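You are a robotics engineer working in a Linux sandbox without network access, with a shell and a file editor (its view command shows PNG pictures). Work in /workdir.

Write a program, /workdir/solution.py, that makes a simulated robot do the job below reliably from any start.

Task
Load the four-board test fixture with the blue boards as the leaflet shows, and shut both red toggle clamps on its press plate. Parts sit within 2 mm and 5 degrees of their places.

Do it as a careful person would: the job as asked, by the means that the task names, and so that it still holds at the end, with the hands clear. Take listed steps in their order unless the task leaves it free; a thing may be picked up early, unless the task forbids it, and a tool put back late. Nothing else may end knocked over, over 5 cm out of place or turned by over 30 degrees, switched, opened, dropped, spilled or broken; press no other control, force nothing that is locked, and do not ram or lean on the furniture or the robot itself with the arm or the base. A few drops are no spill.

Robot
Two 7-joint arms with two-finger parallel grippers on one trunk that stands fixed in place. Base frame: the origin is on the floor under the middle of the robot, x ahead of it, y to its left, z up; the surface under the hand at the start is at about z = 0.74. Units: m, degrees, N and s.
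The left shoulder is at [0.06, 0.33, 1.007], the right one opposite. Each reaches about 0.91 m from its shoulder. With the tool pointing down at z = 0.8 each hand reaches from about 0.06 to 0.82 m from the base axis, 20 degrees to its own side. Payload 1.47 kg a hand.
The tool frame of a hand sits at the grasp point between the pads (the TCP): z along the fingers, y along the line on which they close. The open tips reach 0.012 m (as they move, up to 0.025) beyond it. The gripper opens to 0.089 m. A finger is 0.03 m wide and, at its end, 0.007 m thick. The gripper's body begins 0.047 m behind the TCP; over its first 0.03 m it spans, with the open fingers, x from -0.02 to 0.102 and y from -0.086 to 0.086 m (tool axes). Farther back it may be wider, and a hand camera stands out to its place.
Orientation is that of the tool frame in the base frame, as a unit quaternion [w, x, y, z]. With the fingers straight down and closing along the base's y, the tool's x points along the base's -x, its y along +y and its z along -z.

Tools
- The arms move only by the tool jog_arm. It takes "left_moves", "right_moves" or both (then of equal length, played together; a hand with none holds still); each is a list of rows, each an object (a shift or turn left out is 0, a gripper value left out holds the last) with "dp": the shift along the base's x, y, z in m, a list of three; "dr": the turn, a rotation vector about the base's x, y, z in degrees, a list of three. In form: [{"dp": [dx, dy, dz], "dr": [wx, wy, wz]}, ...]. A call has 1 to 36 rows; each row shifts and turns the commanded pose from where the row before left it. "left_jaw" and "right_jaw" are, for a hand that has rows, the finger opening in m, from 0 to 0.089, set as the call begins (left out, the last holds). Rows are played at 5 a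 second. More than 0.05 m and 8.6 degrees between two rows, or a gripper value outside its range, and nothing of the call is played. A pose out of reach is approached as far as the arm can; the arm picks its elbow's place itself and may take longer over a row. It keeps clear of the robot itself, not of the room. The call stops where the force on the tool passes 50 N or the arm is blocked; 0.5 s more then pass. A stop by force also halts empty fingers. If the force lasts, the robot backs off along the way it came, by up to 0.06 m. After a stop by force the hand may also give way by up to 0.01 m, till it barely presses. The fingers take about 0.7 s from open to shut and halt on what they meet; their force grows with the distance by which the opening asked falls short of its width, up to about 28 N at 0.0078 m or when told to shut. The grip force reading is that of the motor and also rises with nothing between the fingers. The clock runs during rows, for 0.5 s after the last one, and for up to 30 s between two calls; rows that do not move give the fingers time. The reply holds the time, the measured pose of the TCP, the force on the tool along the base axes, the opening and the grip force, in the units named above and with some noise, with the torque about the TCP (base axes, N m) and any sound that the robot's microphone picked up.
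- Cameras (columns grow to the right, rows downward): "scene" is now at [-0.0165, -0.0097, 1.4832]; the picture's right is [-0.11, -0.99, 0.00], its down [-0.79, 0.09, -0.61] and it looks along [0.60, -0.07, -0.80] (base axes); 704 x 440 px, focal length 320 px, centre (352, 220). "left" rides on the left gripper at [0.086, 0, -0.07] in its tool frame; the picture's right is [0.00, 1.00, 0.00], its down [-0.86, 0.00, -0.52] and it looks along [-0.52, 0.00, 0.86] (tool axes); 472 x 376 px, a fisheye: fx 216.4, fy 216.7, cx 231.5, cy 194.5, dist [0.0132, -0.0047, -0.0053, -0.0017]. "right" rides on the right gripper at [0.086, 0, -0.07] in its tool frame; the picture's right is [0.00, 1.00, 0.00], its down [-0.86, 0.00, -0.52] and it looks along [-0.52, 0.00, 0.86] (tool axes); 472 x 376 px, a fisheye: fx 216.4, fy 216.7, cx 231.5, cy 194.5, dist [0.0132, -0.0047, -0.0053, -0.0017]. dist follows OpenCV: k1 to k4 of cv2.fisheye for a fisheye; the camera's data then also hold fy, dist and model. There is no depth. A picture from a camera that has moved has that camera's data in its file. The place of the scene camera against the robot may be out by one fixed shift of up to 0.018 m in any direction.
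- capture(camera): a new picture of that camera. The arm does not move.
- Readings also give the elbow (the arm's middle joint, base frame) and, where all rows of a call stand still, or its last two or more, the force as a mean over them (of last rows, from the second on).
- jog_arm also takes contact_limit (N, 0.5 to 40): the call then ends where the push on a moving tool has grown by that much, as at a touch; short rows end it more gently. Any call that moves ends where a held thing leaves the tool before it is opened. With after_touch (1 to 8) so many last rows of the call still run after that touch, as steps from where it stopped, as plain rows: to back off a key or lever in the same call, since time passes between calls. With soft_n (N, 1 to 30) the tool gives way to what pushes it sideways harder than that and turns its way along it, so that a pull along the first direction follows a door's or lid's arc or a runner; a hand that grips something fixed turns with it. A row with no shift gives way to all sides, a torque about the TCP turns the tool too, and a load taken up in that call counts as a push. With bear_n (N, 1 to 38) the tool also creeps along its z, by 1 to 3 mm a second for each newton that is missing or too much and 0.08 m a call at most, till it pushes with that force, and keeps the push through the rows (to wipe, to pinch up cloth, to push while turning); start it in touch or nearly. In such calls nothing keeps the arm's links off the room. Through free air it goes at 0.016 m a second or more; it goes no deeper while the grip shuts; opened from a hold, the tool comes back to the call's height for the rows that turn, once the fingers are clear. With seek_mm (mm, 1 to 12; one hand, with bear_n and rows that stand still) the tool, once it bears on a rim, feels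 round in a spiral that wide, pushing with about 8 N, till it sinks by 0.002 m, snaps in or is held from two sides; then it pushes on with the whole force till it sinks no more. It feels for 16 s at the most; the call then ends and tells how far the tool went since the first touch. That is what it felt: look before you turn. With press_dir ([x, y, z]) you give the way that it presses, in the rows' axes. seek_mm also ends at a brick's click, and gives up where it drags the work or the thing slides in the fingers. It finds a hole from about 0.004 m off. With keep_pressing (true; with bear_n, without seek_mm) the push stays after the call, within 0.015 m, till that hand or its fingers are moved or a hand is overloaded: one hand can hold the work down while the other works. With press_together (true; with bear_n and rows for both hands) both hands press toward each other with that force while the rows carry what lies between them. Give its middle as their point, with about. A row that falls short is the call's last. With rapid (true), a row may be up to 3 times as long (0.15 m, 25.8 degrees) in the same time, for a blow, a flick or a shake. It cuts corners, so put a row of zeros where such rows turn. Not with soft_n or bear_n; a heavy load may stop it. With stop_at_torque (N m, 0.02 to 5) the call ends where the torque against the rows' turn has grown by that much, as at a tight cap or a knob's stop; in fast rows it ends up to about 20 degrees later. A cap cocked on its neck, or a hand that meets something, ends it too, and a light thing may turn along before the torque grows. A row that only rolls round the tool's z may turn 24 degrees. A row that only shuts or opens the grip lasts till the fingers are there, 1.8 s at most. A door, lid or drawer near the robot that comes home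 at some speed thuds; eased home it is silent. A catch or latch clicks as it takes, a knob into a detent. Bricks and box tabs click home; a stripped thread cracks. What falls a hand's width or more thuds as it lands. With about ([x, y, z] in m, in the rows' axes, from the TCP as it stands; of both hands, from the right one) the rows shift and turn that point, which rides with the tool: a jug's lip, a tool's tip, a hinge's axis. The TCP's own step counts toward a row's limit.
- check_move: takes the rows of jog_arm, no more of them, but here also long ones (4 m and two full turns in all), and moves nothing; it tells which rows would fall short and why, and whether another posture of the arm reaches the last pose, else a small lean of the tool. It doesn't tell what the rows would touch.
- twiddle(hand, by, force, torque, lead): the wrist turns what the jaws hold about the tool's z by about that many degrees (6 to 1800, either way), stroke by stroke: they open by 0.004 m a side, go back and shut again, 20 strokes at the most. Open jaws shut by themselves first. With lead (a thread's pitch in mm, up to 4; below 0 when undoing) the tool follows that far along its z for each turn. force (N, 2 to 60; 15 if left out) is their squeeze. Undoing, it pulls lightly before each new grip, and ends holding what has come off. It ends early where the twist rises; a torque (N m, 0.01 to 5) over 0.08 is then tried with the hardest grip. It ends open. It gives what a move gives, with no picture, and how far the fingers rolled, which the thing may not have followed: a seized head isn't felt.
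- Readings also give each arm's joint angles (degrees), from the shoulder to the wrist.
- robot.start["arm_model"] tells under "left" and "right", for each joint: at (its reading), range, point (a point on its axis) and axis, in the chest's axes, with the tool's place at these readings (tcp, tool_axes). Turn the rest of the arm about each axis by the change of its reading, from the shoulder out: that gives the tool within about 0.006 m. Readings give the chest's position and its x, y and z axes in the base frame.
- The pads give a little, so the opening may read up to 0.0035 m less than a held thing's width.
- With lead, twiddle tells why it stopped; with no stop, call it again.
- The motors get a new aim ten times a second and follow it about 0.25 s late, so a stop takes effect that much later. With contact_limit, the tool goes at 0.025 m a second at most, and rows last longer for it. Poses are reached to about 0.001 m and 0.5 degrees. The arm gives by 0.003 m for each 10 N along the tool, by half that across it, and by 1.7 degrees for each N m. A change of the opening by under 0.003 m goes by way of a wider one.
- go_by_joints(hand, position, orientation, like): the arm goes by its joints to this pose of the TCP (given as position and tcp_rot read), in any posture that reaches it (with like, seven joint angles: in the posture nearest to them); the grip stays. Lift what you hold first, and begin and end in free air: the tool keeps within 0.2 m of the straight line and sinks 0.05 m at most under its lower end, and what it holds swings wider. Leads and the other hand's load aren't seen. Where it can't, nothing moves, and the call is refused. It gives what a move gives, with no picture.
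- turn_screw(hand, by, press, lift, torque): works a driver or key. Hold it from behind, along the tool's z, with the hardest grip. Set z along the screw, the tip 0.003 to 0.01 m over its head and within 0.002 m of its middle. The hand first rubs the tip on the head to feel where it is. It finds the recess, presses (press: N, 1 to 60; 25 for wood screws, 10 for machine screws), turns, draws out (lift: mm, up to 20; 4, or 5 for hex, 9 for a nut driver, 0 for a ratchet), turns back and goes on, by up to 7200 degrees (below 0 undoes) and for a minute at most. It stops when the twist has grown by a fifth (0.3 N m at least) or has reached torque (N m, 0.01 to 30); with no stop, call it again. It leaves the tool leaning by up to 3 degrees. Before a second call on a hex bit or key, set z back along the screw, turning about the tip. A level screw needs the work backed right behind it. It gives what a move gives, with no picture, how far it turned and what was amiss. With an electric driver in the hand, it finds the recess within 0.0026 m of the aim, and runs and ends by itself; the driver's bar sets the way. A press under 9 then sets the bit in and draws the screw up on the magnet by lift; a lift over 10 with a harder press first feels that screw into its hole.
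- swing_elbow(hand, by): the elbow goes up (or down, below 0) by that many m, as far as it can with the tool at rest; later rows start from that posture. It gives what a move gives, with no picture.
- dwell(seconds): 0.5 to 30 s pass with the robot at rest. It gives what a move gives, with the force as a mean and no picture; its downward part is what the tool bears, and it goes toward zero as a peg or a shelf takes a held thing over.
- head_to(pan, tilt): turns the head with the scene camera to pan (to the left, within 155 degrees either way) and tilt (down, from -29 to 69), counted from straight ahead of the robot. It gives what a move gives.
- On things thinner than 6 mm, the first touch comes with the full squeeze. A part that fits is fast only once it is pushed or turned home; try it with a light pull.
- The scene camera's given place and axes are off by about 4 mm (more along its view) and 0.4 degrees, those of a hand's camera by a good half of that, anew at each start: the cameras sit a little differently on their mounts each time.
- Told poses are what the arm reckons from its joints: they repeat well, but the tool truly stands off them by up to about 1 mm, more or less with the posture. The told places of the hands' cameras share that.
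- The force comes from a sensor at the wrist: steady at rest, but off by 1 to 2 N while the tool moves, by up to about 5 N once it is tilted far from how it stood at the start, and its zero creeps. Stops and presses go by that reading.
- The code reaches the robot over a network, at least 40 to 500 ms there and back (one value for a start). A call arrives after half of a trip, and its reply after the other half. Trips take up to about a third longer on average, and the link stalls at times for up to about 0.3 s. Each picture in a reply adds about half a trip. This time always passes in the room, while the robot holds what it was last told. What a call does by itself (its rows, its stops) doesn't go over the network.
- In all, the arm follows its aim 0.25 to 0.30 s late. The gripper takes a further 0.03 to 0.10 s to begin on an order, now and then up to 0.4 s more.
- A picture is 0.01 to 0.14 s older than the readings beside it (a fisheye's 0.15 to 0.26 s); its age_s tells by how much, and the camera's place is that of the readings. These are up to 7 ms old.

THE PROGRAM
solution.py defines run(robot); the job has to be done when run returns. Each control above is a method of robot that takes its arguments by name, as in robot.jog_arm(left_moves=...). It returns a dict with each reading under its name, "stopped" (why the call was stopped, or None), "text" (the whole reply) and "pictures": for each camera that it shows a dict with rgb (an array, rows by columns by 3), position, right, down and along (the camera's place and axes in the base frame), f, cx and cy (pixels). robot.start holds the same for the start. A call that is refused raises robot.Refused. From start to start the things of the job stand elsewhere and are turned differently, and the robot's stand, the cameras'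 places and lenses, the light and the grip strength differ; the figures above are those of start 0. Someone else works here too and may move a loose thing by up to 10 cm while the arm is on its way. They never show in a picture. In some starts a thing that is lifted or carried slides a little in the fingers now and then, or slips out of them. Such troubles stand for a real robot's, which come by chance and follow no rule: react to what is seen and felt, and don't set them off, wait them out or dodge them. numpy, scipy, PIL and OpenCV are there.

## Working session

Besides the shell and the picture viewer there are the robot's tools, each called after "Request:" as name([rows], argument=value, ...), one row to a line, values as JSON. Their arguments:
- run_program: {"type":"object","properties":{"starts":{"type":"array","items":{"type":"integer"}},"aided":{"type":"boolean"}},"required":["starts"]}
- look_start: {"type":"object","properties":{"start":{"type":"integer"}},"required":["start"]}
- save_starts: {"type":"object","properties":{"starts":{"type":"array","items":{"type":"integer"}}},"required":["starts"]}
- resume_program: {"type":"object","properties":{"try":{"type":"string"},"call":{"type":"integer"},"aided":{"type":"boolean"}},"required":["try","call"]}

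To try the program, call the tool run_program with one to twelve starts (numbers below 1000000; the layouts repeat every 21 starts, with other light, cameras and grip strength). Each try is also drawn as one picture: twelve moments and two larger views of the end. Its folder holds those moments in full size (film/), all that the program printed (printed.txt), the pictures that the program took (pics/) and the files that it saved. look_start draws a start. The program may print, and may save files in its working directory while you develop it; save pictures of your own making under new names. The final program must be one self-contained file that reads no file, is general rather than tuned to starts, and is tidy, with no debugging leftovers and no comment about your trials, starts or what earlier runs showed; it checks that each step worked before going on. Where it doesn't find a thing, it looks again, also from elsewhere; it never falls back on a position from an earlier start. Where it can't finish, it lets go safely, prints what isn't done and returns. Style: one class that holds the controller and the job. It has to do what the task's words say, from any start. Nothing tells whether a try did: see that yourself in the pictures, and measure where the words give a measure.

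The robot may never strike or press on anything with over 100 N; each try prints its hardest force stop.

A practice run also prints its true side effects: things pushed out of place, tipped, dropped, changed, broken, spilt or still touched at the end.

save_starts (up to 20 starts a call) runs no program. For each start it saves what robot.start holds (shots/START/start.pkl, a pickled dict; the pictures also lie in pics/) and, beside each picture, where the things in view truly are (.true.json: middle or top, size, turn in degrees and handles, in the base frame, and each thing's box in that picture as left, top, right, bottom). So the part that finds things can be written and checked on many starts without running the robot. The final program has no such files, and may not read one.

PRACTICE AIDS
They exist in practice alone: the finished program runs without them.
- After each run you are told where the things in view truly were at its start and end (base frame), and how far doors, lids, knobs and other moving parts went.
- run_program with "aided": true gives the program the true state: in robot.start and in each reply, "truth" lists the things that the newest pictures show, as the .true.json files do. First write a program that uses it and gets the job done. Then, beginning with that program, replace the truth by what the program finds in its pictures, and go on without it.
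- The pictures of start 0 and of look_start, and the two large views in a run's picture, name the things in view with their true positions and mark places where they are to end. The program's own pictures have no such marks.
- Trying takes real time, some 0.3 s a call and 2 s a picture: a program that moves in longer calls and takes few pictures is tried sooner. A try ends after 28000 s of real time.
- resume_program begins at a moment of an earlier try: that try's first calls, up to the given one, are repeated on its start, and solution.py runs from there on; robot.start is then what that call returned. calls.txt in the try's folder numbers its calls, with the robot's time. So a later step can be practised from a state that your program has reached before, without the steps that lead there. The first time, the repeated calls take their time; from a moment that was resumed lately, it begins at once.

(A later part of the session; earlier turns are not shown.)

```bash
        spots = [self.fixture @ shift(x, y, -FIXTURE_HEIGHT) @ turn('z', angle) @ rest for rest in thing.model.rests
                 for x in np.arange(-0.48, 0.43, 0.06) for y in np.arange(-0.3, 0.01, 0.06) for angle in range(0, 360, 45)]
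        spots.sort(key=lambda spot: gap(spot, thing.frame)[0] + gap(spot, thing.frame)[1] / 1500)
        return [spot for spot in spots if clearance(spot, body, room) > 0]

    def lay(self, spot):
        """Lays the held thing on this spot of the bench."""
        self.travel(shift(z=0.025) @ spot @ inverse(self.held.in_hand))
        self.look_at_held()
        self.move(self.tool_for(shift(z=-0.001) @ spot), step=0.003, contact_limit=5)
        self.release()

    def put_down(self):
        """Lays the held thing on the nearest free spot that the hand can reach, else on what is under it."""
        thing, body = self.held, gripper(self.held.grasp.opening)
        thing.frame, room = self.tool() @ thing.in_hand, self.room(self.hand)
        for spot in self.free_spots(thing)[:200]:
            tool = self.tool_for(spot)
            if (np.isfinite(solve(self.arms[self.hand], [tool])[1][0]) and clearance(tool, body, room) > 0.002
                    and self.way(self.hand, self.tool(), shift(z=0.025) @ tool, self.width(), thing, thing.in_hand)):
                return self.lay(tool @ thing.in_hand)
        self.move(shift(z=BENCH_HEIGHT - thing.frame[2, 3]) @ self.tool(), step=0.005, contact_limit=5)
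        return self.release()

    def shift_to(self, thing, spots):
        """Moves the thing to one of these spots on the bench."""
        for _ in range(3):
            plan = self.plan(thing, spots, [(0, 0, 0.025)]) if spots else None
            if plan and self.pick(plan):
                return self.lay(plan.give @ plan.in_hand)
        raise RuntimeError(f'there is no way to grasp the {thing.model.name}')

    def shift_nearer(self, thing, goals):
        """Lays a thing that no single grasp can bring to its seat on a spot from where one can."""
        was, spots = thing.frame, []
        for spot in self.free_spots(thing)[:400:3]:
            thing.frame = spot
            onward = self.plan(thing, goals, thing.model.entry)
            if onward and onward.cost < (5 if thing.model is POST else 2.5):
                spots.append(spot)
            if len(spots) == 12:
                break
        thing.frame = was
        self.shift_to(thing, spots)

    def install(self, model):
        """Brings one more part of this kind to a free seat; one that lies on the fixture goes first."""
        free = [k for k in range(len(model.seats)) if all(thing.seat != k for thing in self.known(model))]
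        free = free[:1] if model is POST else free
        goals = [self.fixture @ model.seats[k] for k in free]
        loose = [thing for thing in self.known(model) if thing.seat is None]
        loose = list(filter(self.on_fixture, loose)) or loose
        if not loose:
            raise RuntimeError(f'no {model.name} was found')
        for _ in range(3):
            plans = [plan for plan in (self.plan(thing, goals, model.entry) for thing in loose) if plan]
            if not plans:
                return self.shift_nearer(loose[0], goals)
            plan = min(plans, key=lambda plan: plan.cost)
            if self.pick(plan):
                return self.place(plan, free[plan.goal])
            loose = [plan.thing]
        raise RuntimeError(f'the {model.name} cannot be grasped')

    # ---- the clamps

    def lever_angle(self, side, view):
        """How far open the view shows the clamp's lever; None if it does not show."""
        fits = [fit(LEVER, self.fixture @ lever_frame(side, angle), [view], (0.001, 0.001, 0.001, 1, 8, 0.01))
                for angle in range(0, 70, 6)]
        best = max(fits, key=lambda found: found.count)
        return self.swing_of(side, best.frame) if best.count >= 12 else None

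    def swing_of(self, side, frame):
        """The angle of a lever whose grip is at this pose."""
        x, _, z = apply(inverse(self.fixture @ lever_frame(side, 0)) @ frame, 0.068 * UP)
        return np.degrees(np.arctan2(x, z))

    def arc(self, side, grasp, first, last, step=2.5):
        """The tool's poses as it swings a lever from one angle to another."""
        angles = np.linspace(first, last, int(abs(last - first) / step) + 2)
        return [self.fixture @ lever_frame(side, angle) @ grasp.tool for angle in angles]

    def plan_lever(self, side):
        options = []
        for hand in HANDS:
            room = self.room(hand, lever=side)
            for grasp in LEVER.grasps:
                ends = self.arc(side, grasp, self.levers[side], -4, 90)
                strain = solve(self.arms[hand], ends + [tool @ shift(z=-HOVER) for tool in ends])[1].max()
                cost = strain + tightness(clearance(ends[0], gripper(grasp.opening), room))
                options.append((cost + sum((180 - lean(tool)) ** 2 for tool in ends) / 4000, hand, grasp, ends[0]))
        for cost, hand, grasp, take in sorted(options, key=lambda option: option[0]):
            if np.isfinite(cost) and self.way(hand, self.tool(hand), take @ shift(z=-HOVER), grasp.opening):
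                return hand, grasp
        raise RuntimeError('a clamp is out of reach')

    def shut(self, side):
        """Takes the clamp's lever between the fingers and swings it upright, till it clicks and is at its stop."""
        hand, grasp = self.plan_lever(side)
        self.use(hand)
        take, *swing = self.arc(side, grasp, self.levers[side], min(self.levers[side], 8))
        self.travel(take @ shift(z=-HOVER), grasp.opening)
        self.heard, reached = '', None
        if not self.move(take, step=0.005, contact_limit=6):
            self.set_jaw(0)
            if abs(self.width() - grasp.width) < 0.004 and not self.play(swing, contact_limit=30):
                for force in (12, 25):
                    self.play(self.arc(side, grasp, self.swing_of(side, self.aims[hand] @ inverse(grasp.tool)), -12, 1.5),
                              contact_limit=force)
                    reached = self.swing_of(side, self.tool() @ inverse(grasp.tool))
                    if 'click' in self.heard:
                        break
                self.move(self.arc(side, grasp, reached + 1, reached + 1)[0])
            self.set_jaw(grasp.opening)
        self.move(self.aims[hand] @ shift(z=-HOVER), step=0.015)
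        seen = self.lever_angle(side, self.capture())
        print('lever', reached, seen, self.heard)
        if reached is None or not ('click' in self.heard or reached < -3):
            self.levers[side] = max(1, next(angle for angle in (reached, seen, self.levers[side]) if angle is not None))
            raise RuntimeError('a clamp did not shut')
        self.levers[side] = 0

    # ---- the job

    def survey(self):
        """Parks both hands, finds the fixture, and learns how each hand's camera sits."""
        self.use(None)
        if self.fixture is None:
            for hand in HANDS:
                self.reset_posture(hand)
            self.find_leaflet([self.find_fixture()])
        for hand, models in (('left', [NEST]), ('right', [HOLDER, PLATE, BOARD])):
            if hand not in self.fixture_by:
                views = self.calibrate(hand)
                self.find_leaflet(views)
                for view in views:
                    self.spot(view)
                for model in models:
                    self.search(model)

    def unfinished(self):
        """The kinds of parts that are not all in their seats, in the leaflet's order."""
        return [model for model in PARTS if sum(thing.seat is not None for thing in self.known(model)) < model.count]

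    def step(self):
        """Does the next thing that is to be done; False if nothing is left."""
        model = next(iter(self.unfinished()), None)
        if self.held:
            self.put_down()
        elif len(self.fixture_by) < len(HANDS):
            self.survey()
        elif model and len(self.known(model)) < model.count:
            if model is POST:
                self.search_posts()
            else:
                self.search(model)
            if len(self.known(model)) < model.count:
                raise RuntimeError(f'a {model.name} was not found')
        elif not self.inspected:
            self.inspect()
        elif model:
            self.install(model)
            self.inspected = model is not BOARD or self.unfinished()[0] is BOARD
        elif any(self.levers.values()):
            self.shut(max(SIDES, key=lambda side: (self.levers[side] > 0, HANDS[side > 0] == self.hand)))
        else:
            self.use(None)
            return False
        return True

    def run(self):
        for _ in range(MOST_TROUBLES):
            try:
                while self.step():
                    pass
                return print('The fixture is loaded and both clamps are shut.')
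            except RuntimeError as trouble:
                print(f'Trouble: {trouble}.')
                self.inspected = self.fixture is None or not self.unfinished()
        return self.give_up()

    def give_up(self):
        try:
            if self.held:
                self.put_down()
            self.use(None)
        except RuntimeError as trouble:
            print(f'Trouble: {trouble}.')
        left = [f'{model.name} not in place' for model in self.unfinished()]
        left += [f'{HANDS[side > 0]} clamp not shut' for side, angle in self.levers.items() if angle]
        print('Not done:', '; '.join(left or ['hands not parked']))


def run(robot):
    FixtureLoader(robot).run()
E
python - <<'E'
p='/workdir/src/c_models.py'; s=open(p).read()
s=s.replace("width=width, opening=opening, tilt=tilt))","width=width, opening=opening, cost=cost))")
s=s.replace("def grasps(roll, width, opening, low, high, tilts):","def grasps(roll, width, opening, low, high, tilts, cost=0.0):")
s=s.replace("CLAMP_PIVOT, CLAMP_OPEN =","SOCKETS = [shift(side * 0.025, 0, 0.004) for side in SIDES]\nCLAMP_PIVOT, CLAMP_OPEN =")
s=s.replace("POST_LENGTH, BUSH_DEPTH, SOCKET_FLOOR = 0.073, 0.0175, 0.004","POST_LENGTH, BUSH_DEPTH = 0.073, 0.0175")
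s=s.replace("FENCE, WALL = box((0.61, 0.7), 1, 1)","LOAD_SPACE = box(0.125, 0.078, (0, 0.1))\nFENCE_DISTANCE = 0.61\nFENCE, WALL = box((FENCE_DISTANCE, 0.7), 1, 1)")
s=s.replace("spins=[shift()]","spins=[shift()], rests=[shift()]")
s=s.replace("        seats=[shift(x, y, -BUSH_DEPTH)","        rests=[shift()],\n        seats=[shift(x, y, -BUSH_DEPTH)")
open(p,'w').write(s)
p='/workdir/src/d_arm.py'; s=open(p).read()
s=s.replace("def tightness(spare):","def underside(frame, body):\n    return (frame[2] @ body.points).min()\n\n\ndef tightness(spare):")
s=s.replace("lowest = floor - min((end[2, :3] @ body.points[:3]).min() for end in (start, goal))","lowest = floor + max(end[2, 3] - underside(end, body) for end in (start, goal))")
open(p,'w').write(s)
p='/workdir/src/f_job.py'; s=open(p).read()
s=s.replace("if gap(frame, seat) < (0.0018, 0) and gap(frame, seat)[1] < 2.5), None)","if np.less(gap(frame, seat), (0.0018, 2.5)).all()), None)")
open(p,'w').write(s)
p='/workdir/dev/debug.py'; s=open(p).read()
s=s.replace("def settle(model, guesses, views, radius, freedom, blockers=(), **k):","def settle(model, guesses, views, radius, freedom, blockers=(), *a, **k):").replace("freedom, blockers, **k)","freedom, blockers, *a, **k)")
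s=s.replace("tilt {p.grasp.tilt}","lean {180 - lean(p.take):.0f}/{180 - lean(p.give):.0f}")
s=s.replace("getattr(getattr(x, \"model\", x), \"name\", x) for x in a[:1] if not isinstance(x, np.ndarray)","_name(x) for x in a[:1]")
s=s.replace("def _traced(name):","def _name(x):\n    x = getattr(x, 'thing', x); x = getattr(x, 'model', x)\n    return getattr(x, 'name', x if isinstance(x, (str, int)) else '')\n\n\ndef _traced(name):")
s=s.replace("'recover', 'lay', 'shift_nearer')","'put_down', 'lay', 'shift_nearer', 'shift_to', 'inspect', 'feel_for_bush', 'search_posts')")
open(p,'w').write(s)
p='/workdir/dev/t_plan.py'; s=open(p).read()
s=s.replace("L.fixture=shift(pv[0],pv[1],.782)@turn('z',-90)","L.adopt(shift(pv[0],pv[1],.782)@turn('z',-90)); L.things.append(SimpleNamespace(model=LEAFLET,frame=L.fixture@shift(.017,.113,-.042)@turn('z',-5),seat=None)); L.tool=lambda hand=None: PARKING[hand or L.hand]")
s=s.replace("t{p.grasp.tilt}","t{180-lean(p.take):.0f}")
s=s.replace("    print(out,","    for side in SIDES:\n        try: h,g=L.plan_lever(side); out+=f' lever{h[0]}'\n        except RuntimeError: out+=' lever:NONE'\n    print(out,")
open(p,'w').write(s)
E
(python dev/t_plan.py 0 1 2 3 4 5 6 7 8 9 10 > /tmp/a.txt 2>&1 &  python dev/t_plan.py 11 12 13 14 15 16 17 18 19 20 > /tmp/b.txt 2>&1; wait); cat /tmp/a.txt /tmp/b.txt
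```

```text
0 [ 0.64 -0.05]:  po0r[0.7 t12] po1r[0.1 t6] ne0l[0.9 t5] bo2l[0.0 t0] bo3l[1.0 t14] bo0l[0.6 t0] bo1r[0.6 t0] pl0r[0.2 t0] leverl leverr 6.6
1 [0.64 0.  ]:  po0r[1.4 t24] po1r[0.1 t0] ne0l[1.0 t5] bo0l[0.3 t7] bo2l[0.3 t0] board:NONE bo3l[0.2 t0] pl0r[0.6 t0] leverl leverr 9.1
2 [ 0.69 -0.05]:  po0r[1.6 t30] po1r[0.3 t12] ne0l[1.0 t15] bo2l[0.4 t0] bo3l[0.6 t14] bo1r[1.8 t7] bo0r[0.8 t21] pl0r[0.5 t5] leverl leverr 8.2
3 [ 0.64 -0.05]:  po0r[0.7 t12] po1r[0.1 t6] ne0l[0.9 t5] bo2l[0.0 t0] bo0r[0.9 t14] bo1r[0.3 t7] bo3r[0.4 t0] pl0r[0.2 t0] leverl leverr 6.3
4 [ 0.64 -0.05]:  po0r[0.7 t12] po1r[0.1 t6] ne0l[0.9 t5] bo2l[0.0 t0] bo3l[0.1 t7] bo0l[0.2 t0] bo1r[2.6 t21] pl0r[0.3 t0] leverl leverr 6.1
5 [ 0.69 -0.05]:  po0r[1.6 t30] po1r[0.3 t12] ne0l[1.0 t15] bo2l[0.6 t7] bo3l[0.5 t14] bo1r[0.7 t7] bo0r[1.2 t7] pl0r[0.4 t5] leverl leverr 8.1
6 [ 0.69 -0.05]:  po0r[1.6 t30] po1r[0.3 t12] ne0l[0.8 t15] bo2l[0.2 t0] bo3l[0.4 t14] bo1r[0.7 t0] bo0r[1.1 t7] pl0r[0.3 t5] leverl leverr 5.4
7 [ 0.64 -0.05]:  po0r[0.7 t12] po1r[0.1 t6] ne0l[0.8 t5] bo2l[0.2 t0] bo3l[0.5 t7] bo0l[0.4 t0] bo1r[0.7 t7] pl0r[0.2 t0] leverl leverr 7.1
8 [ 0.69 -0.05]:  po0r[1.6 t30] po1r[0.3 t12] ne0l[0.8 t15] bo2l[0.3 t0] bo3l[0.6 t14] bo1r[1.0 t7] bo0r[1.1 t21] pl0r[0.6 t5] leverl leverr 7.0
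9 [ 0.69 -0.1 ]:  po0r[1.4 t24] po1r[0.4 t12] ne0l[1.2 t20] bo2l[0.5 t7] bo3r[0.8 t0] bo1r[0.6 t0] bo0r[0.7 t7] pl0r[0.7 t0] leverl leverr 7.1
10 [0.64 0.1 ]:  po0r[2.2 t42] po1r[0.1 t6] ne0l[0.6 t0] bo0l[0.6 t14] bo2l[0.3 t7] bo3l[0.0 t0] bo1l[0.6 t0] pl0r[0.9 t10] leverl leverr 5.3
11 [0.64 0.05]:  po0r[1.6 t30] po1r[0.1 t6] ne0l[0.4 t0] bo3l[0.5 t7] bo0l[0.5 t0] bo2r[1.2 t21] bo1r[0.3 t0] pl0r[0.8 t10] leverl leverr 9.8
12 [0.64 0.  ]:  po0r[1.4 t24] po1r[0.1 t6] ne0l[1.0 t5] bo3l[0.5 t7] bo2l[0.1 t0] bo0l[0.2 t0] bo1l[0.7 t7] pl0r[0.6 t0] leverl leverr 8.1
13 [ 0.64 -0.05]:  po0r[0.7 t12] po1r[0.1 t6] ne0l[0.8 t5] bo2l[0.3 t0] bo0l[0.3 t0] bo1r[0.7 t7] bo3r[0.2 t7] pl0r[0.5 t0] leverl leverr 6.7
14 [0.69 0.05]:  po0r[2.9 t42] po1r[0.3 t12] ne0l[1.1 t10] bo2l[0.0 t0] bo3l[0.4 t0] bo0l[0.5 t7] bo1l[1.2 t7] pl0r[1.2 t15] leverl leverr 6.1
15 [0.69 0.  ]:  po0r[2.0 t36] po1r[0.2 t12] ne0l[1.0 t10] bo2l[0.2 t0] bo3l[0.7 t21] bo0l[0.6 t7] bo1r[0.8 t7] pl0r[0.8 t5] leverl leverr 5.4
16 [0.64 0.1 ]:  po0r[2.2 t42] po1r[0.1 t6] ne0l[0.4 t0] bo0l[0.4 t14] bo2l[0.1 t0] bo1l[0.2 t0] bo3l[0.2 t0] pl0r[1.0 t10] leverl leverr 6.3
17 [ 0.69 -0.1 ]:  po0r[1.4 t24] po1r[0.4 t12] probe nest:NONE bo1r[0.3 t0] bo2r[0.5 t0] bo3r[0.2 t0] bo0r[0.5 t14] pl0r[0.3 t0] leverl leverr 6.8
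18 [0.64 0.  ]:  po0r[1.4 t24] po1r[0.1 t6] ne0l[0.7 t0] bo2l[0.3 t0] bo3l[0.5 t0] bo0l[0.3 t7] bo1l[0.3 t7] pl0r[0.8 t10] leverl leverr 6.1
19 [0.64 0.1 ]:  po0r[2.2 t42] po1r[0.1 t6] ne0l[1.2 t15] bo3l[0.7 t14] bo0l[0.6 t0] bo2l[0.1 t0] bo1l[0.2 t0] pl0r[1.0 t15] leverl leverr 7.6
20 [0.69 0.05]:  po0r[2.9 t42] po1r[0.3 t12] ne0l[0.5 t5] bo2l[0.5 t0] bo3l[0.9 t0] bo0l[0.5 t7] bo1l[1.2 t21] pl0r[1.5 t20] leverl leverr 7.1
```

```bash
cd /workdir && ls && ls src dev && wc -l src/*.py && cat dev/build.sh
```

```text
dev
pics
runs
shots
solution.py
src
src_v1
start0
dev:
M1l.npy
M1r.npy
base.py
build.sh
cam.py
debug.py
dims.py
drops.py
e1.py
e2.py
e3.py
e_s1_right.npy
e_s1_right2.npy
ikdata.pkl
inj1.py
lib.py
log.sh
m1.py
m2.py
mont.py
ov.py
sol_008.py
t1.py
t2.py
t3.py
t4.py
t5.py
t6.py
t7.py
t8.py
t_find.py
t_plan.py

src:
a_geom.py
b_vision.py
c_models.py
d_arm.py
e_find.py
f_job.py
  114 src/a_geom.py
  194 src/b_vision.py
  170 src/c_models.py
  204 src/d_arm.py
   80 src/e_find.py
  802 src/f_job.py
 1564 total
#!/bin/bash
cd /workdir
if [ "$1" = final ]; then cat src/*.py > solution.py; else cat src/*.py dev/debug.py $1 > solution.py; fi
python -c "import ast;ast.parse(open('solution.py').read())" && wc -l solution.py
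```

```bash
cd /workdir && cat src/a_*.py src/b_*.py src/c_*.py
```

```text
from types import SimpleNamespace

import cv2
import numpy as np
from scipy import ndimage
from scipy.spatial.transform import Rotation

# ------------------------------------------------------------------ poses and boxes

UP = np.array([0.0, 0.0, 1.0])


def pose(position=(0, 0, 0), rotation=None):
    result = np.eye(4)
    result[:3, 3] = position
    if rotation is not None:
        result[:3, :3] = rotation
    return result


def turn(axis, degrees):
    return pose(rotation=Rotation.from_euler(axis, degrees, degrees=True).as_matrix())


def shift(x=0.0, y=0.0, z=0.0):
    return pose((x, y, z))


def twist(six):
    return pose(six[:3], Rotation.from_rotvec(six[3:]).as_matrix())


def inverse(frame):
    return pose(-frame[:3, :3].T @ frame[:3, 3], frame[:3, :3].T)


def apply(frame, points):
    return np.asarray(points) @ frame[:3, :3].T + frame[:3, 3]


def unit(vectors):
    return vectors / (np.linalg.norm(vectors, axis=-1, keepdims=True) + 1e-12)


def rotation_between(start, end):
    """Rotation vector in the base frame, in degrees."""
    return np.degrees(Rotation.from_matrix(end[:3, :3] @ start[:3, :3].T).as_rotvec())


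def gap(a, b):
    """Distance and angle between two poses."""
    return np.linalg.norm(a[:3, 3] - b[:3, 3]), np.linalg.norm(rotation_between(a, b))


def blend(a, b, part):
    spin = Rotation.from_rotvec(np.radians(rotation_between(a, b)) * part).as_matrix()
    return pose(a[:3, 3] + (b[:3, 3] - a[:3, 3]) * part, spin @ a[:3, :3])


def heading(frame):
    return np.degrees(np.arctan2(frame[1, 0], frame[0, 0]))


def lean(frame):
    return np.degrees(np.arccos(np.clip(frame[2, 2], -1, 1)))


def box(x, y, z):
    """A box as (pose, half sizes), from its span along each axis; one number n means -n to n."""
    spans = np.array([(-s, s) if np.isscalar(s) else sorted(s) for s in (x, y, z)], float)
    return pose(spans.mean(1)), (spans[:, 1] - spans[:, 0]) / 2


def placed(frame, boxes, grow=0.0):
    return [(frame @ middle, half + grow) for middle, half in boxes]


def hidden(points, eye, boxes):
    """Which points are hidden from the eye by one of the boxes."""
    result = np.zeros(len(points), bool)
    for middle, half in boxes:
        into = inverse(middle)
        start = apply(into, points)
        way = apply(into, eye) - start
        way[np.abs(way) < 1e-9] = 1e-9
        low, high = (-half - start) / way, (half - start) / way
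        enter, leave = np.minimum(low, high).max(1), np.maximum(low, high).min(1)
        result |= (np.maximum(enter, 0) + 0.004 < np.minimum(leave, 1))
    return result


# ------------------------------------------------------------------ the gripper

def finger_reach(width):
    """How far the finger tips stand beyond the TCP at this opening."""
    return 0.0252 - 2.1 * max(width - 0.01, 0) ** 2


def finger_boxes(width):
    tip, inner, boxes = finger_reach(width), width / 2, []
    for side in (-1, 1):
        boxes += [box(0.015, (side * inner, side * (inner + 0.007)), (tip - 0.042, tip)),
                  box(0.010, (side * inner, side * (inner + 0.0135)), (tip - 0.05, tip - 0.009)),
                  box(0.016, (side * inner, side * (inner + 0.026)), (tip - 0.08, tip - 0.04)),
                  box(0.008, (side * inner, side * (0.055 + 0.36 * width)), (tip - 0.1, tip - 0.052))]
    return boxes


PALM = [box((-0.024, 0.030), 0.052, (-0.10, -0.047))]
WRIST = [box(0.04, 0.052, (-0.16, -0.10)), box((-0.06, -0.03), 0.017, (-0.125, -0.08)),
         box((0.07, 0.11), 0.014, (-0.102, -0.066)), box((0.03, 0.075), 0.006, (-0.13, -0.085)),
         box(0.055, 0.055, (-0.30, -0.16))]
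DOWN = turn('y', 180)
CAMERA = pose((0.086, 0, -0.07)) @ turn('y', -31.1) @ turn('z', 90)


# ------------------------------------------------------------------ pictures

def make_view(picture, mount=np.eye(4), blockers=()):
    """A picture with its camera; mount corrects the camera's told place."""
    left, _, right = np.linalg.svd(np.array([picture[k] for k in ('right', 'down', 'along')], float).T)
    told = pose(picture['position'], left @ right)
    rgb = np.asarray(picture['rgb'], np.float32)
    rows, columns = rgb.shape[:2]
    level = np.median(rgb[rows // 8:rows * 2 // 3, columns // 5:-columns // 5].mean(2))
    return SimpleNamespace(
        told=told, frame=told @ mount, rgb=rgb / max(level, 30.0), blockers=list(blockers),
        focal=np.array([picture['f'], picture.get('fy', picture['f'])], float),
        centre=np.array([picture['cx'], picture['cy']], float), dist=picture.get('dist'))


def lens_gain(view, angle):
    return 1 + np.polyval(list(view.dist[::-1]) + [0], angle * angle)


def project(view, points, frame=None):
    local = apply(inverse(view.frame if frame is None else frame), points)
    if view.dist is None:
        return view.centre + view.focal * local[..., :2] / np.maximum(local[..., 2:], 1e-6)
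    radius = np.linalg.norm(local[..., :2], axis=-1, keepdims=True) + 1e-12
    angle = np.minimum(np.arctan2(radius, local[..., 2:]), 1.4)
    return view.centre + view.focal * local[..., :2] * angle * lens_gain(view, angle) / radius


def in_picture(view, pixels, border=6):
    size = np.array(view.rgb.shape[1::-1])
    inside = np.all((pixels > border) & (pixels < size - 1 - border), -1)
    if view.dist is not None:
        inside &= np.linalg.norm(pixels - view.centre, axis=-1) < size[0] / 2 - 4 - border
    return inside


def in_sight(view, points, blockers=()):
    return in_picture(view, project(view, points)) & ~hidden(points, view.frame[:3, 3], [*view.blockers, *blockers])


def sample(image, pixels):
    flat = pixels.reshape(-1, 2).astype(np.float32)
    rows = np.resize(flat, (len(flat) // 1000 + 1, 1000, 2))
    values = cv2.remap(image, rows, None, cv2.INTER_LINEAR, borderMode=cv2.BORDER_REPLICATE)
    return values.reshape(-1, image.shape[2])[:len(flat)].reshape(*pixels.shape[:-1], -1)


# ------------------------------------------------------------------ edge models
# An edge is a row of: point, tangent, the normals of its two faces, the colour weights by which its inner side
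# stands out (zero: any change of colour), and whether it shows only as an outline of its body.

def line(start, end, face, outward, colour, outline=False, spacing=0.004):
    start, end = np.array(start, float), np.array(end, float)
    count = max(2, int(round(np.linalg.norm(end - start) / spacing)))
    points = start + np.outer((np.arange(count) + 0.75) / (count + 0.5), end - start)
    rest = np.r_[unit(end - start), face, outward, colour, outline]
    return np.c_[points, np.tile(rest, (count, 1))]


def rectangle(x, y, z, colour, spacing=0.004, facing=1):
    middle, half = box(x, y, (z, z))
    corners = middle[:3, 3] + half * np.array([(-1, -1, 0), (1, -1, 0), (1, 1, 0), (-1, 1, 0), (-1, -1, 0)])
    return np.vstack([line(a, b, facing * UP, np.cross(unit(b - a), UP), colour, False, spacing)
                      for a, b in zip(corners, corners[1:])])


def circle(x, y, z, radius, colour, count=12, facing=1):
    angles = np.arange(count) * 2 * np.pi / count
    outward = np.c_[np.cos(angles), np.sin(angles), np.zeros(count)]
    return np.c_[(x, y, z) + radius * outward, np.cross(UP, outward), np.tile(facing * UP, (count, 1)), outward,
                 np.tile(np.r_[colour, 0], (count, 1))]


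def outline(body, colour, spacing=0.004):
    """The twelve edges of a box, each of which counts where it bounds the box in the picture."""
    middle, half = body
    edges, axes = [], np.eye(3)
    for along in range(3):
        for first in (-1, 1):
            for second in (-1, 1):
                a, b = first * axes[along - 1], second * axes[along - 2]
                at, reach = middle[:3, 3] + (a + b) * half, axes[along] * half
                edges.append(line(at - reach, at + reach, a, b, colour, True, spacing))
    return np.vstack(edges)


def visible_edges(model, frame, view, blockers=()):
    """The model's edges that show in the view: their rows, pixels and outward directions in the picture."""
    eye = apply(inverse(frame), view.frame[:3, 3])
    edges = model.edges(eye) if callable(model.edges) else model.edges
    toward = unit(eye - edges[:, :3])
    first, second = (toward * edges[:, 6:9]).sum(1), (toward * edges[:, 9:12]).sum(1)
    edges = edges[np.where(edges[:, 15] > 0, first * second < 0, first > 0.15)]
    edges = edges[~hidden(edges[:, :3], eye, model.solids)]
    edges = edges[in_sight(view, apply(frame, edges[:, :3]), blockers)]
    points = edges[:, :3]
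    pixels = project(view, apply(frame, points))
    along = unit(project(view, apply(frame, points + 1e-4 * edges[:, 3:6])) - pixels)
    outward = edges[:, 9:12] + edges[:, 6:9] * edges[:, 15:]
    across = along[:, ::-1] * (1, -1)
    side = ((project(view, apply(frame, points + 1e-4 * outward)) - pixels) * across).sum(1)
    return edges, pixels, across * np.sign(side)[:, None]


def contrast(change, colour):
    """How strongly a change of colour from inside to outside fits an edge's weights."""
    return np.where(colour.any(-1), -(change * colour).sum(-1), 2.5 * np.linalg.norm(change, axis=-1))


def match_edges(model, frame, view, reach, blockers=()):
    """Looks across each visible edge for its place in the picture."""
    edges, pixels, across = visible_edges(model, frame, view, blockers)
    if not len(edges):
        return SimpleNamespace(view=view, points=edges[:, :3], pixels=pixels, across=across, strength=np.zeros(0))
    steps = np.arange(-reach - 3, reach + 3.01, 0.5)
    spots = pixels[:, None] + steps[:, None] * across[:, None]
    sideways = across[:, None, ::-1] * (1, -1)
    profile = np.mean([sample(view.rgb, spots + s * sideways) for s in (-1, 0, 1)], 0)
    change = ndimage.gaussian_filter1d(profile, 1.4, axis=1, order=1, mode='nearest') * 6
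    response = contrast(change, edges[:, None, 12:15])
    peak = (response >= np.roll(response, 1, 1)) & (response >= np.roll(response, -1, 1)) & (np.abs(steps) <= reach)
    merit = np.where(peak, np.minimum(response, 1.5) * np.exp(-0.5 * (steps / reach) ** 2), 0)
    best, row = np.clip(merit.argmax(1), 1, len(steps) - 2), np.arange(len(edges))
    before, at, after = (response[row, best + k] for k in (-1, 0, 1))
    offset = steps[best] + 0.25 * np.clip((after - before) / np.maximum(2 * at - before - after, 1e-6), -1, 1)
    return SimpleNamespace(view=view, points=edges[:, :3], pixels=pixels + offset[:, None] * across, across=across,
                           strength=np.where(merit.max(1) > 0, at, 0))


def fit(model, frame, views, freedom, reaches=(4, 3, 2, 1.5), blockers=(), mount_freedom=None):
    """Moves the model till its edges lie on those of the pictures.

    freedom is the doubt about the first guess along and about the model's axes (m, degrees). With mount_freedom
    the camera's mount is fitted too. quality is the share of the visible edges that were found in place.
    """
    doubt = np.array([*freedom, *(mount_freedom or ())], float).reshape(-1, 3)
    doubt[1::2] = np.radians(doubt[1::2])
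    doubt = doubt.ravel()
    state, starts = np.zeros(len(doubt)), [view.frame for view in views]

    def unpack(x):
        x = x * doubt
        return frame @ twist(x[:6]), twist(x[6:]) if mount_freedom else np.eye(4)

    def misses(x):
        moved, mount = unpack(x)
        return np.concatenate([((project(m.view, apply(moved, m.points), start @ mount) - m.pixels) * m.across).sum(1)
                               for m, start in zip(matches, starts)])

    for reach in reaches:
        moved, mount = unpack(state)
        matches = [match_edges(model, moved, SimpleNamespace(**{**vars(view), 'frame': view.frame @ mount}), reach,
                               blockers) for view in views]
        strength = np.concatenate([m.strength for m in matches])
        if len(strength) < 12:
            return SimpleNamespace(frame=frame, mount=np.eye(4), quality=0.0, count=0)
        trust = np.clip((strength - 0.1) / 0.5, 0, 1)
        miss = misses(state)
        slope = np.array([(misses(state + 1e-3 * e) - miss) / 1e-3 for e in np.eye(len(state))]).T
        step = np.zeros(len(state))
        for width in (reach, reach / 2, reach / 3, reach / 4, reach / 4):
            weight = trust / (1 + ((miss + slope @ step) / width) ** 2) ** 2
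            step = -np.linalg.solve(slope.T @ (slope * weight[:, None]) + np.eye(len(state)),
                                    slope.T @ (weight * miss) + state)
        state = state + step
    found = (np.abs(misses(state)) < 0.8) & (strength > 0.2)
    moved, mount = unpack(state)
    return SimpleNamespace(frame=moved, mount=mount, quality=found.mean(), count=int(found.sum()))


def sweep(model, frames, views, radius, blockers=()):
    """Slides each of the poses over the bench within the radius; gives (score, pose), the best first."""
    per_pixel = min(np.linalg.norm(v.frame[:3, 3] - frames[0][:3, 3]) / v.focal[0] for v in views)
    ticks = np.linspace(-radius, radius, 2 * min(int(np.ceil(radius / (2 * per_pixel))), 10) + 1)
    moves = np.stack(np.meshgrid(ticks, ticks), -1).reshape(-1, 2)
    blur = max(1.3, 0.6 * (ticks[1] - ticks[0]) / per_pixel)
    slopes = [np.dstack(np.gradient(cv2.GaussianBlur(v.rgb, (0, 0), blur), axis=(1, 0))) * 2.5 * blur for v in views]
    results = []
    for frame in frames:
        total, count = np.zeros(len(moves)), 20
        for view, slope in zip(views, slopes):
            edges, pixels, across = visible_edges(model, frame, view, blockers)
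            if not len(edges):
                continue
            points = apply(frame, edges[:, :3])
            drift = np.stack([(project(view, points + 1e-3 * e) - pixels) / 1e-3 for e in np.eye(3)[:2]])
            spots = pixels + np.tensordot(moves, drift, 1)
            change = (sample(slope[..., :3], spots) * across[:, :1] + sample(slope[..., 3:], spots) * across[:, 1:])
            total += np.clip(contrast(change, edges[:, 12:15]), -0.6, 0.6).sum(1)
            count += len(edges)
        results.append((total.max() / count, shift(*moves[total.argmax()]) @ frame))
    return sorted(results, key=lambda result: -result[0])


# ------------------------------------------------------------------ the parts
# Each part has x along its length, y toward the back of the fixture and its origin in the middle of its underside;
# the fixture's origin is in the middle of its top.

LIGHT, BLUE, BROWN, GOLD, CLEAR, GREY, RED, ANY = np.array(
    [(0.8, 0.8, 0.8), (-1.5, -1.5, 3), (3, -3, 0), (2, 2, -4), (0, -7, 7), (4, -3, 0), (3, -1.5, -1.5), (0, 0, 0)], float)
DARK = -LIGHT
SIDES = (-1, 1)
BENCH_HEIGHT, FIXTURE_HEIGHT = 0.74, 0.042
FIXTURE_TOP = BENCH_HEIGHT + FIXTURE_HEIGHT
BUSHES = [(side * 0.106, 0.052) for side in SIDES]
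SLOTS = [(side * 0.052, row * 0.031) for row in (1, -1) for side in SIDES]
SLOT_HEIGHT = 0.011
POST_LENGTH, BUSH_DEPTH = 0.073, 0.0175
SOCKETS = [shift(side * 0.025, 0, 0.004) for side in SIDES]
CLAMP_PIVOT, CLAMP_OPEN = (0.135, 0.045), 58.0


def grasps(roll, width, opening, low, high, tilts, cost=0.0):
    """Ways to pinch an upright body in a part's middle between two heights, as tool poses in the part's frame."""
    pad = np.array([(x, 0, finger_reach(width) - z) for x in np.linspace(-0.015, 0.015, 31)
                    for z in np.linspace(0, 0.04, 41)])
    result = []
    for side in (0, 180):
        for tilt in tilts:
            spin = turn('z', roll + side) @ turn('y', 180 + tilt)
            touch = apply(spin, pad)
            rise = low - touch[:, 2].min()
            x, y, _ = touch[touch[:, 2] + rise < high].mean(0)
            result.append(SimpleNamespace(tool=shift(-x, -y, rise) @ spin, width=width, opening=opening, cost=cost))
    return result


def fixture_model():
    edges = [rectangle((x - 0.002, x + 0.002), (y - 0.002, y + 0.002), 0, GOLD, 0.01)[::2]
             for x in 0.008 * (np.arange(16) - 7.5) for y in (-0.008, 0, 0.008)]
    edges.append(rectangle(0.1588, 0.0838, 0, GREY, 0.008))
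    solids = []
    for side, (x, y) in zip(SIDES, BUSHES):
        inner, outer, half, top = side * 0.1236, side * 0.162, 0.0197, 0.0375
        solids += [box((inner, outer), half, (0, top)), box((inner, side * 0.21), 0.012, (top, 0.11))]
        edges += [circle(x, y, 0, 0.009, GOLD, 16), circle(x, y, 0, 0.0048, DARK, 16),
                  line((inner, -half, 0), (inner, half, 0), (-side, 0, 0), -UP, DARK, True)]
        for end in SIDES:
            foot, face = (inner, end * half, 0), (0, end, 0)
            edges += [line(foot, (inner, end * half, top), (-side, 0, 0), face, DARK, True),
                      line(foot, (side * 0.155, end * half, 0), face, -UP, DARK, True)]
    return SimpleNamespace(name='fixture', edges=np.vstack(edges), solids=solids)


def leaflet_model():
    slope = turn('x', -30)
    face, rise = -slope[:3, 1], slope[:3, 2]
    corners = [np.array([side * 0.21, 0, 0.005]) for side in SIDES]
    edges = [line(*corners, face, -rise, LIGHT, False, 0.01)]
    edges += [line(corner, corner + 0.17 * rise, face, (side, 0, 0), LIGHT, False, 0.005)
              for side, corner in zip(SIDES, corners)]
    return SimpleNamespace(name='leaflet', edges=np.vstack(edges), solids=[],
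                           bulk=placed(shift(z=0.005) @ slope, [box(0.213, (-0.002, 0.1), (-0.006, 0.31))]))


def holder_model():
    body = box(0.045, 0.016, (0, 0.0192))
    posts = [box((side * 0.019, side * 0.031), 0.006, (0, 0.077)) for side in SIDES]
    return SimpleNamespace(name='post holder', edges=outline(body, DARK), solids=[body] + posts, count=1, mark=0.015,
                           bulk=[body, box(0.061, 0.009, (0, 0.006))], turns=range(0, 180, 6))


def post_model():
    def edges(eye):
        toward = unit(eye * (1, 1, 0))
        sideways = np.cross(UP, toward)
        flanks = [line(0.005 * side * sideways + 0.003 * UP, 0.005 * side * sideways + 0.062 * UP, toward,
                       side * sideways, ANY, False, 0.002) for side in SIDES]
        foot = circle(0, 0, 0.001, 0.005, ANY, 48)
        return np.vstack(flanks + [foot[foot[:, 9:12] @ toward > 0.2], circle(0, 0, POST_LENGTH, 0.0025, ANY, 16)])

    return SimpleNamespace(
        name='guide post', edges=edges, solids=[], bulk=[box(0.005, 0.005, (0, POST_LENGTH))], count=2,
        grasps=grasps(0, 0.010, 0.026, 0.043, 0.068, range(-48, 49, 6))[:17], spins=[turn('z', a) for a in range(0, 360, 15)],
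        rests=[shift()],
        seats=[shift(x, y, -BUSH_DEPTH) for x, y in BUSHES], entry=[(0, 0, BUSH_DEPTH + 0.03), (0, 0, BUSH_DEPTH + 0.01)])


def nest_model():
    grip = box(0.0055, 0.0253, (0.005, 0.025))
    edges = [rectangle(0.12, 0.07, 0.005, BROWN, 0.008), outline(grip, 0.5 * DARK - 0.7 * BROWN),
             rectangle(0.0202, (-0.067, -0.057), 0.005, LIGHT)]
    edges += [circle(x, y, 0.005, 0.0051, -BROWN, 16) for x, y in BUSHES]
    edges += [circle(x + i * 0.029, y + j * 0.016, SLOT_HEIGHT, 0.00415, LIGHT)
              for x, y in SLOTS for i in SIDES for j in SIDES]
    return SimpleNamespace(
        name='probe nest', edges=np.vstack(edges), solids=[grip], count=1, mark=0.018, turns=range(0, 360, 4),
        bulk=[box(0.12, 0.07, (0, 0.005)), box(0.085, 0.051, (0.005, SLOT_HEIGHT)), grip],
        grasps=grasps(90, 0.011, 0.022, 0.009, 0.025, range(-35, 36, 5)), spins=[shift()], rests=[shift()],
        seats=[shift()], entry=[(0, -0.11, 0.068), (0, 0, 0.068)])


def board_model():
    card = box(0.035, 0.022, (0, 0.0016))
    relay, plug = box(0.0119, 0.008, (0.0016, 0.0173)), box(0.0201, (0.0136, 0.0206), (0.0016, 0.0075))
    edges = [rectangle(0.035, 0.022, 0.0016, BLUE, 0.003), outline(relay, 0.5 * DARK - 0.7 * BLUE, 0.003),
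             rectangle(0.0201, (0.0136, 0.0206), 0.0075, LIGHT, 0.003)]
    for side in SIDES:
        edges += [circle(side * 0.029, -0.016, 0.0016, 0.0039, 0.6 * GOLD, 16),
                  circle(side * 0.029, -0.016, 0.0016, 0.0022, 1.5 * DARK, 10)]
    tilts = range(-42, 43, 7)
    return SimpleNamespace(
        name='board', edges=np.vstack(edges), solids=[relay, plug], count=4, mark=0.003, turns=range(0, 360, 10),
        bulk=[card, plug, relay], spins=[shift()], rests=[shift()],
        grasps=grasps(0, 0.016, 0.028, 0.0096, 0.0173, tilts) + grasps(90, 0.0238, 0.036, 0.0096, 0.0173, tilts),
        seats=[shift(x, y, SLOT_HEIGHT) for x, y in SLOTS], entry=[(0, 0, 0.02), (0, 0, 0.011)])


def plate_model():
    sheet, bar = box(0.1198, 0.0698, (0.027, 0.035)), box(0.0444, 0.0067, (0.0518, 0.0637))
    stems = [box((side * 0.0337, side * 0.0445), 0.0062, (0.035, 0.0518)) for side in SIDES]
    screws = [(side * 0.108, y) for side in SIDES for y in (-0.0558, 0.028)]
    legs = [box((x - 0.004, x + 0.004), (y - 0.004, y + 0.004), (0, 0.027)) for x, y in screws]
    edges = [outline(sheet, CLEAR, 0.008), outline(bar, DARK)] + [outline(stem, DARK) for stem in stems]
    edges += [circle(x, y, 0.0358, 0.0036, ANY, 10) for x, y in screws]
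    edges += [circle(x, y, 0.035, 0.00585, ANY, 12) for x, y in BUSHES]
    edges += [circle(x + side * 0.022, y - 0.003, 0.027, 0.0037, 1.5 * LIGHT, 10) for x, y in SLOTS for side in SIDES]
    return SimpleNamespace(
        name='press plate', edges=np.vstack(edges), solids=[bar] + stems, count=1, mark=0.055, turns=range(0, 360, 4),
        bulk=[sheet, box(0.078, 0.038, (0.0076, 0.027)), *legs, *stems, bar],
        grasps=grasps(0, 0.0134, 0.034, 0.041, 0.0637, range(-35, 36, 5)), spins=[shift()], rests=[shift()],
        seats=[shift(z=0.005)], entry=[(0, -0.11, 0.035), (0, 0, 0.035)])


def lever_model():
    """The red grip of a clamp, with z from its pivot to its end."""
    def edges(eye):
        toward = unit(eye * (1, 1, 0))
        sideways = np.cross(UP, toward)
        return np.vstack([line(0.0068 * side * sideways + 0.05 * UP, 0.0072 * side * sideways + 0.074 * UP, toward,
                               side * sideways, RED, False, 0.002) for side in SIDES])

    return SimpleNamespace(name='clamp lever', edges=edges, solids=[], bulk=[box(0.007, 0.007, (0, 0.081))],
                           grasps=grasps(0, 0.013, 0.032, 0.056, 0.08, range(-50, 51, 10)))


FIXTURE, LEAFLET, HOLDER, LEVER = fixture_model(), leaflet_model(), holder_model(), lever_model()
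PARTS = POST, NEST, BOARD, PLATE = post_model(), nest_model(), board_model(), plate_model()


def lever_frame(side, angle):
    """The pose of a clamp's lever in the fixture's frame, opened by this angle."""
    return turn('z', 90 - 90 * side) @ shift(CLAMP_PIVOT[0], 0, CLAMP_PIVOT[1]) @ turn('y', angle)


def clamp_boxes(side, shut):
    """The clamp without its lever."""
    base = [box((0.1236, 0.162), 0.0197, (0, 0.0375)), box((0.128, 0.158), 0.009, (0.0375, 0.064))]
    if shut:
        bar = [box((0.096, 0.15), 0.006, (0.052, 0.064)), box((0.1, 0.116), 0.008, (0.04, 0.078))]
    else:
        bar = [box((0.139, 0.151), 0.006, (0.05, 0.107)), box((0.122, 0.168), 0.008, (0.087, 0.103))]
    return placed(turn('z', 90 - 90 * side), base + bar)


BENCH = box(0.61, (-0.445, 0.35), (-0.2, -FIXTURE_HEIGHT))
BODY = box(0.163, 0.088, (-FIXTURE_HEIGHT, 0))
RACK = box(0.2, (-0.157, -0.107), (-FIXTURE_HEIGHT, -0.033))
LOAD_SPACE = box(0.125, 0.078, (0, 0.1))
FENCE_DISTANCE = 0.61
FENCE, WALL = box((FENCE_DISTANCE, 0.7), 1, 1), box(1, (0.36, 0.5), 1)
STATION = [BENCH, BODY, RACK, FENCE, WALL, box(0.182, 0.012, (-FIXTURE_HEIGHT, -0.035))]
```

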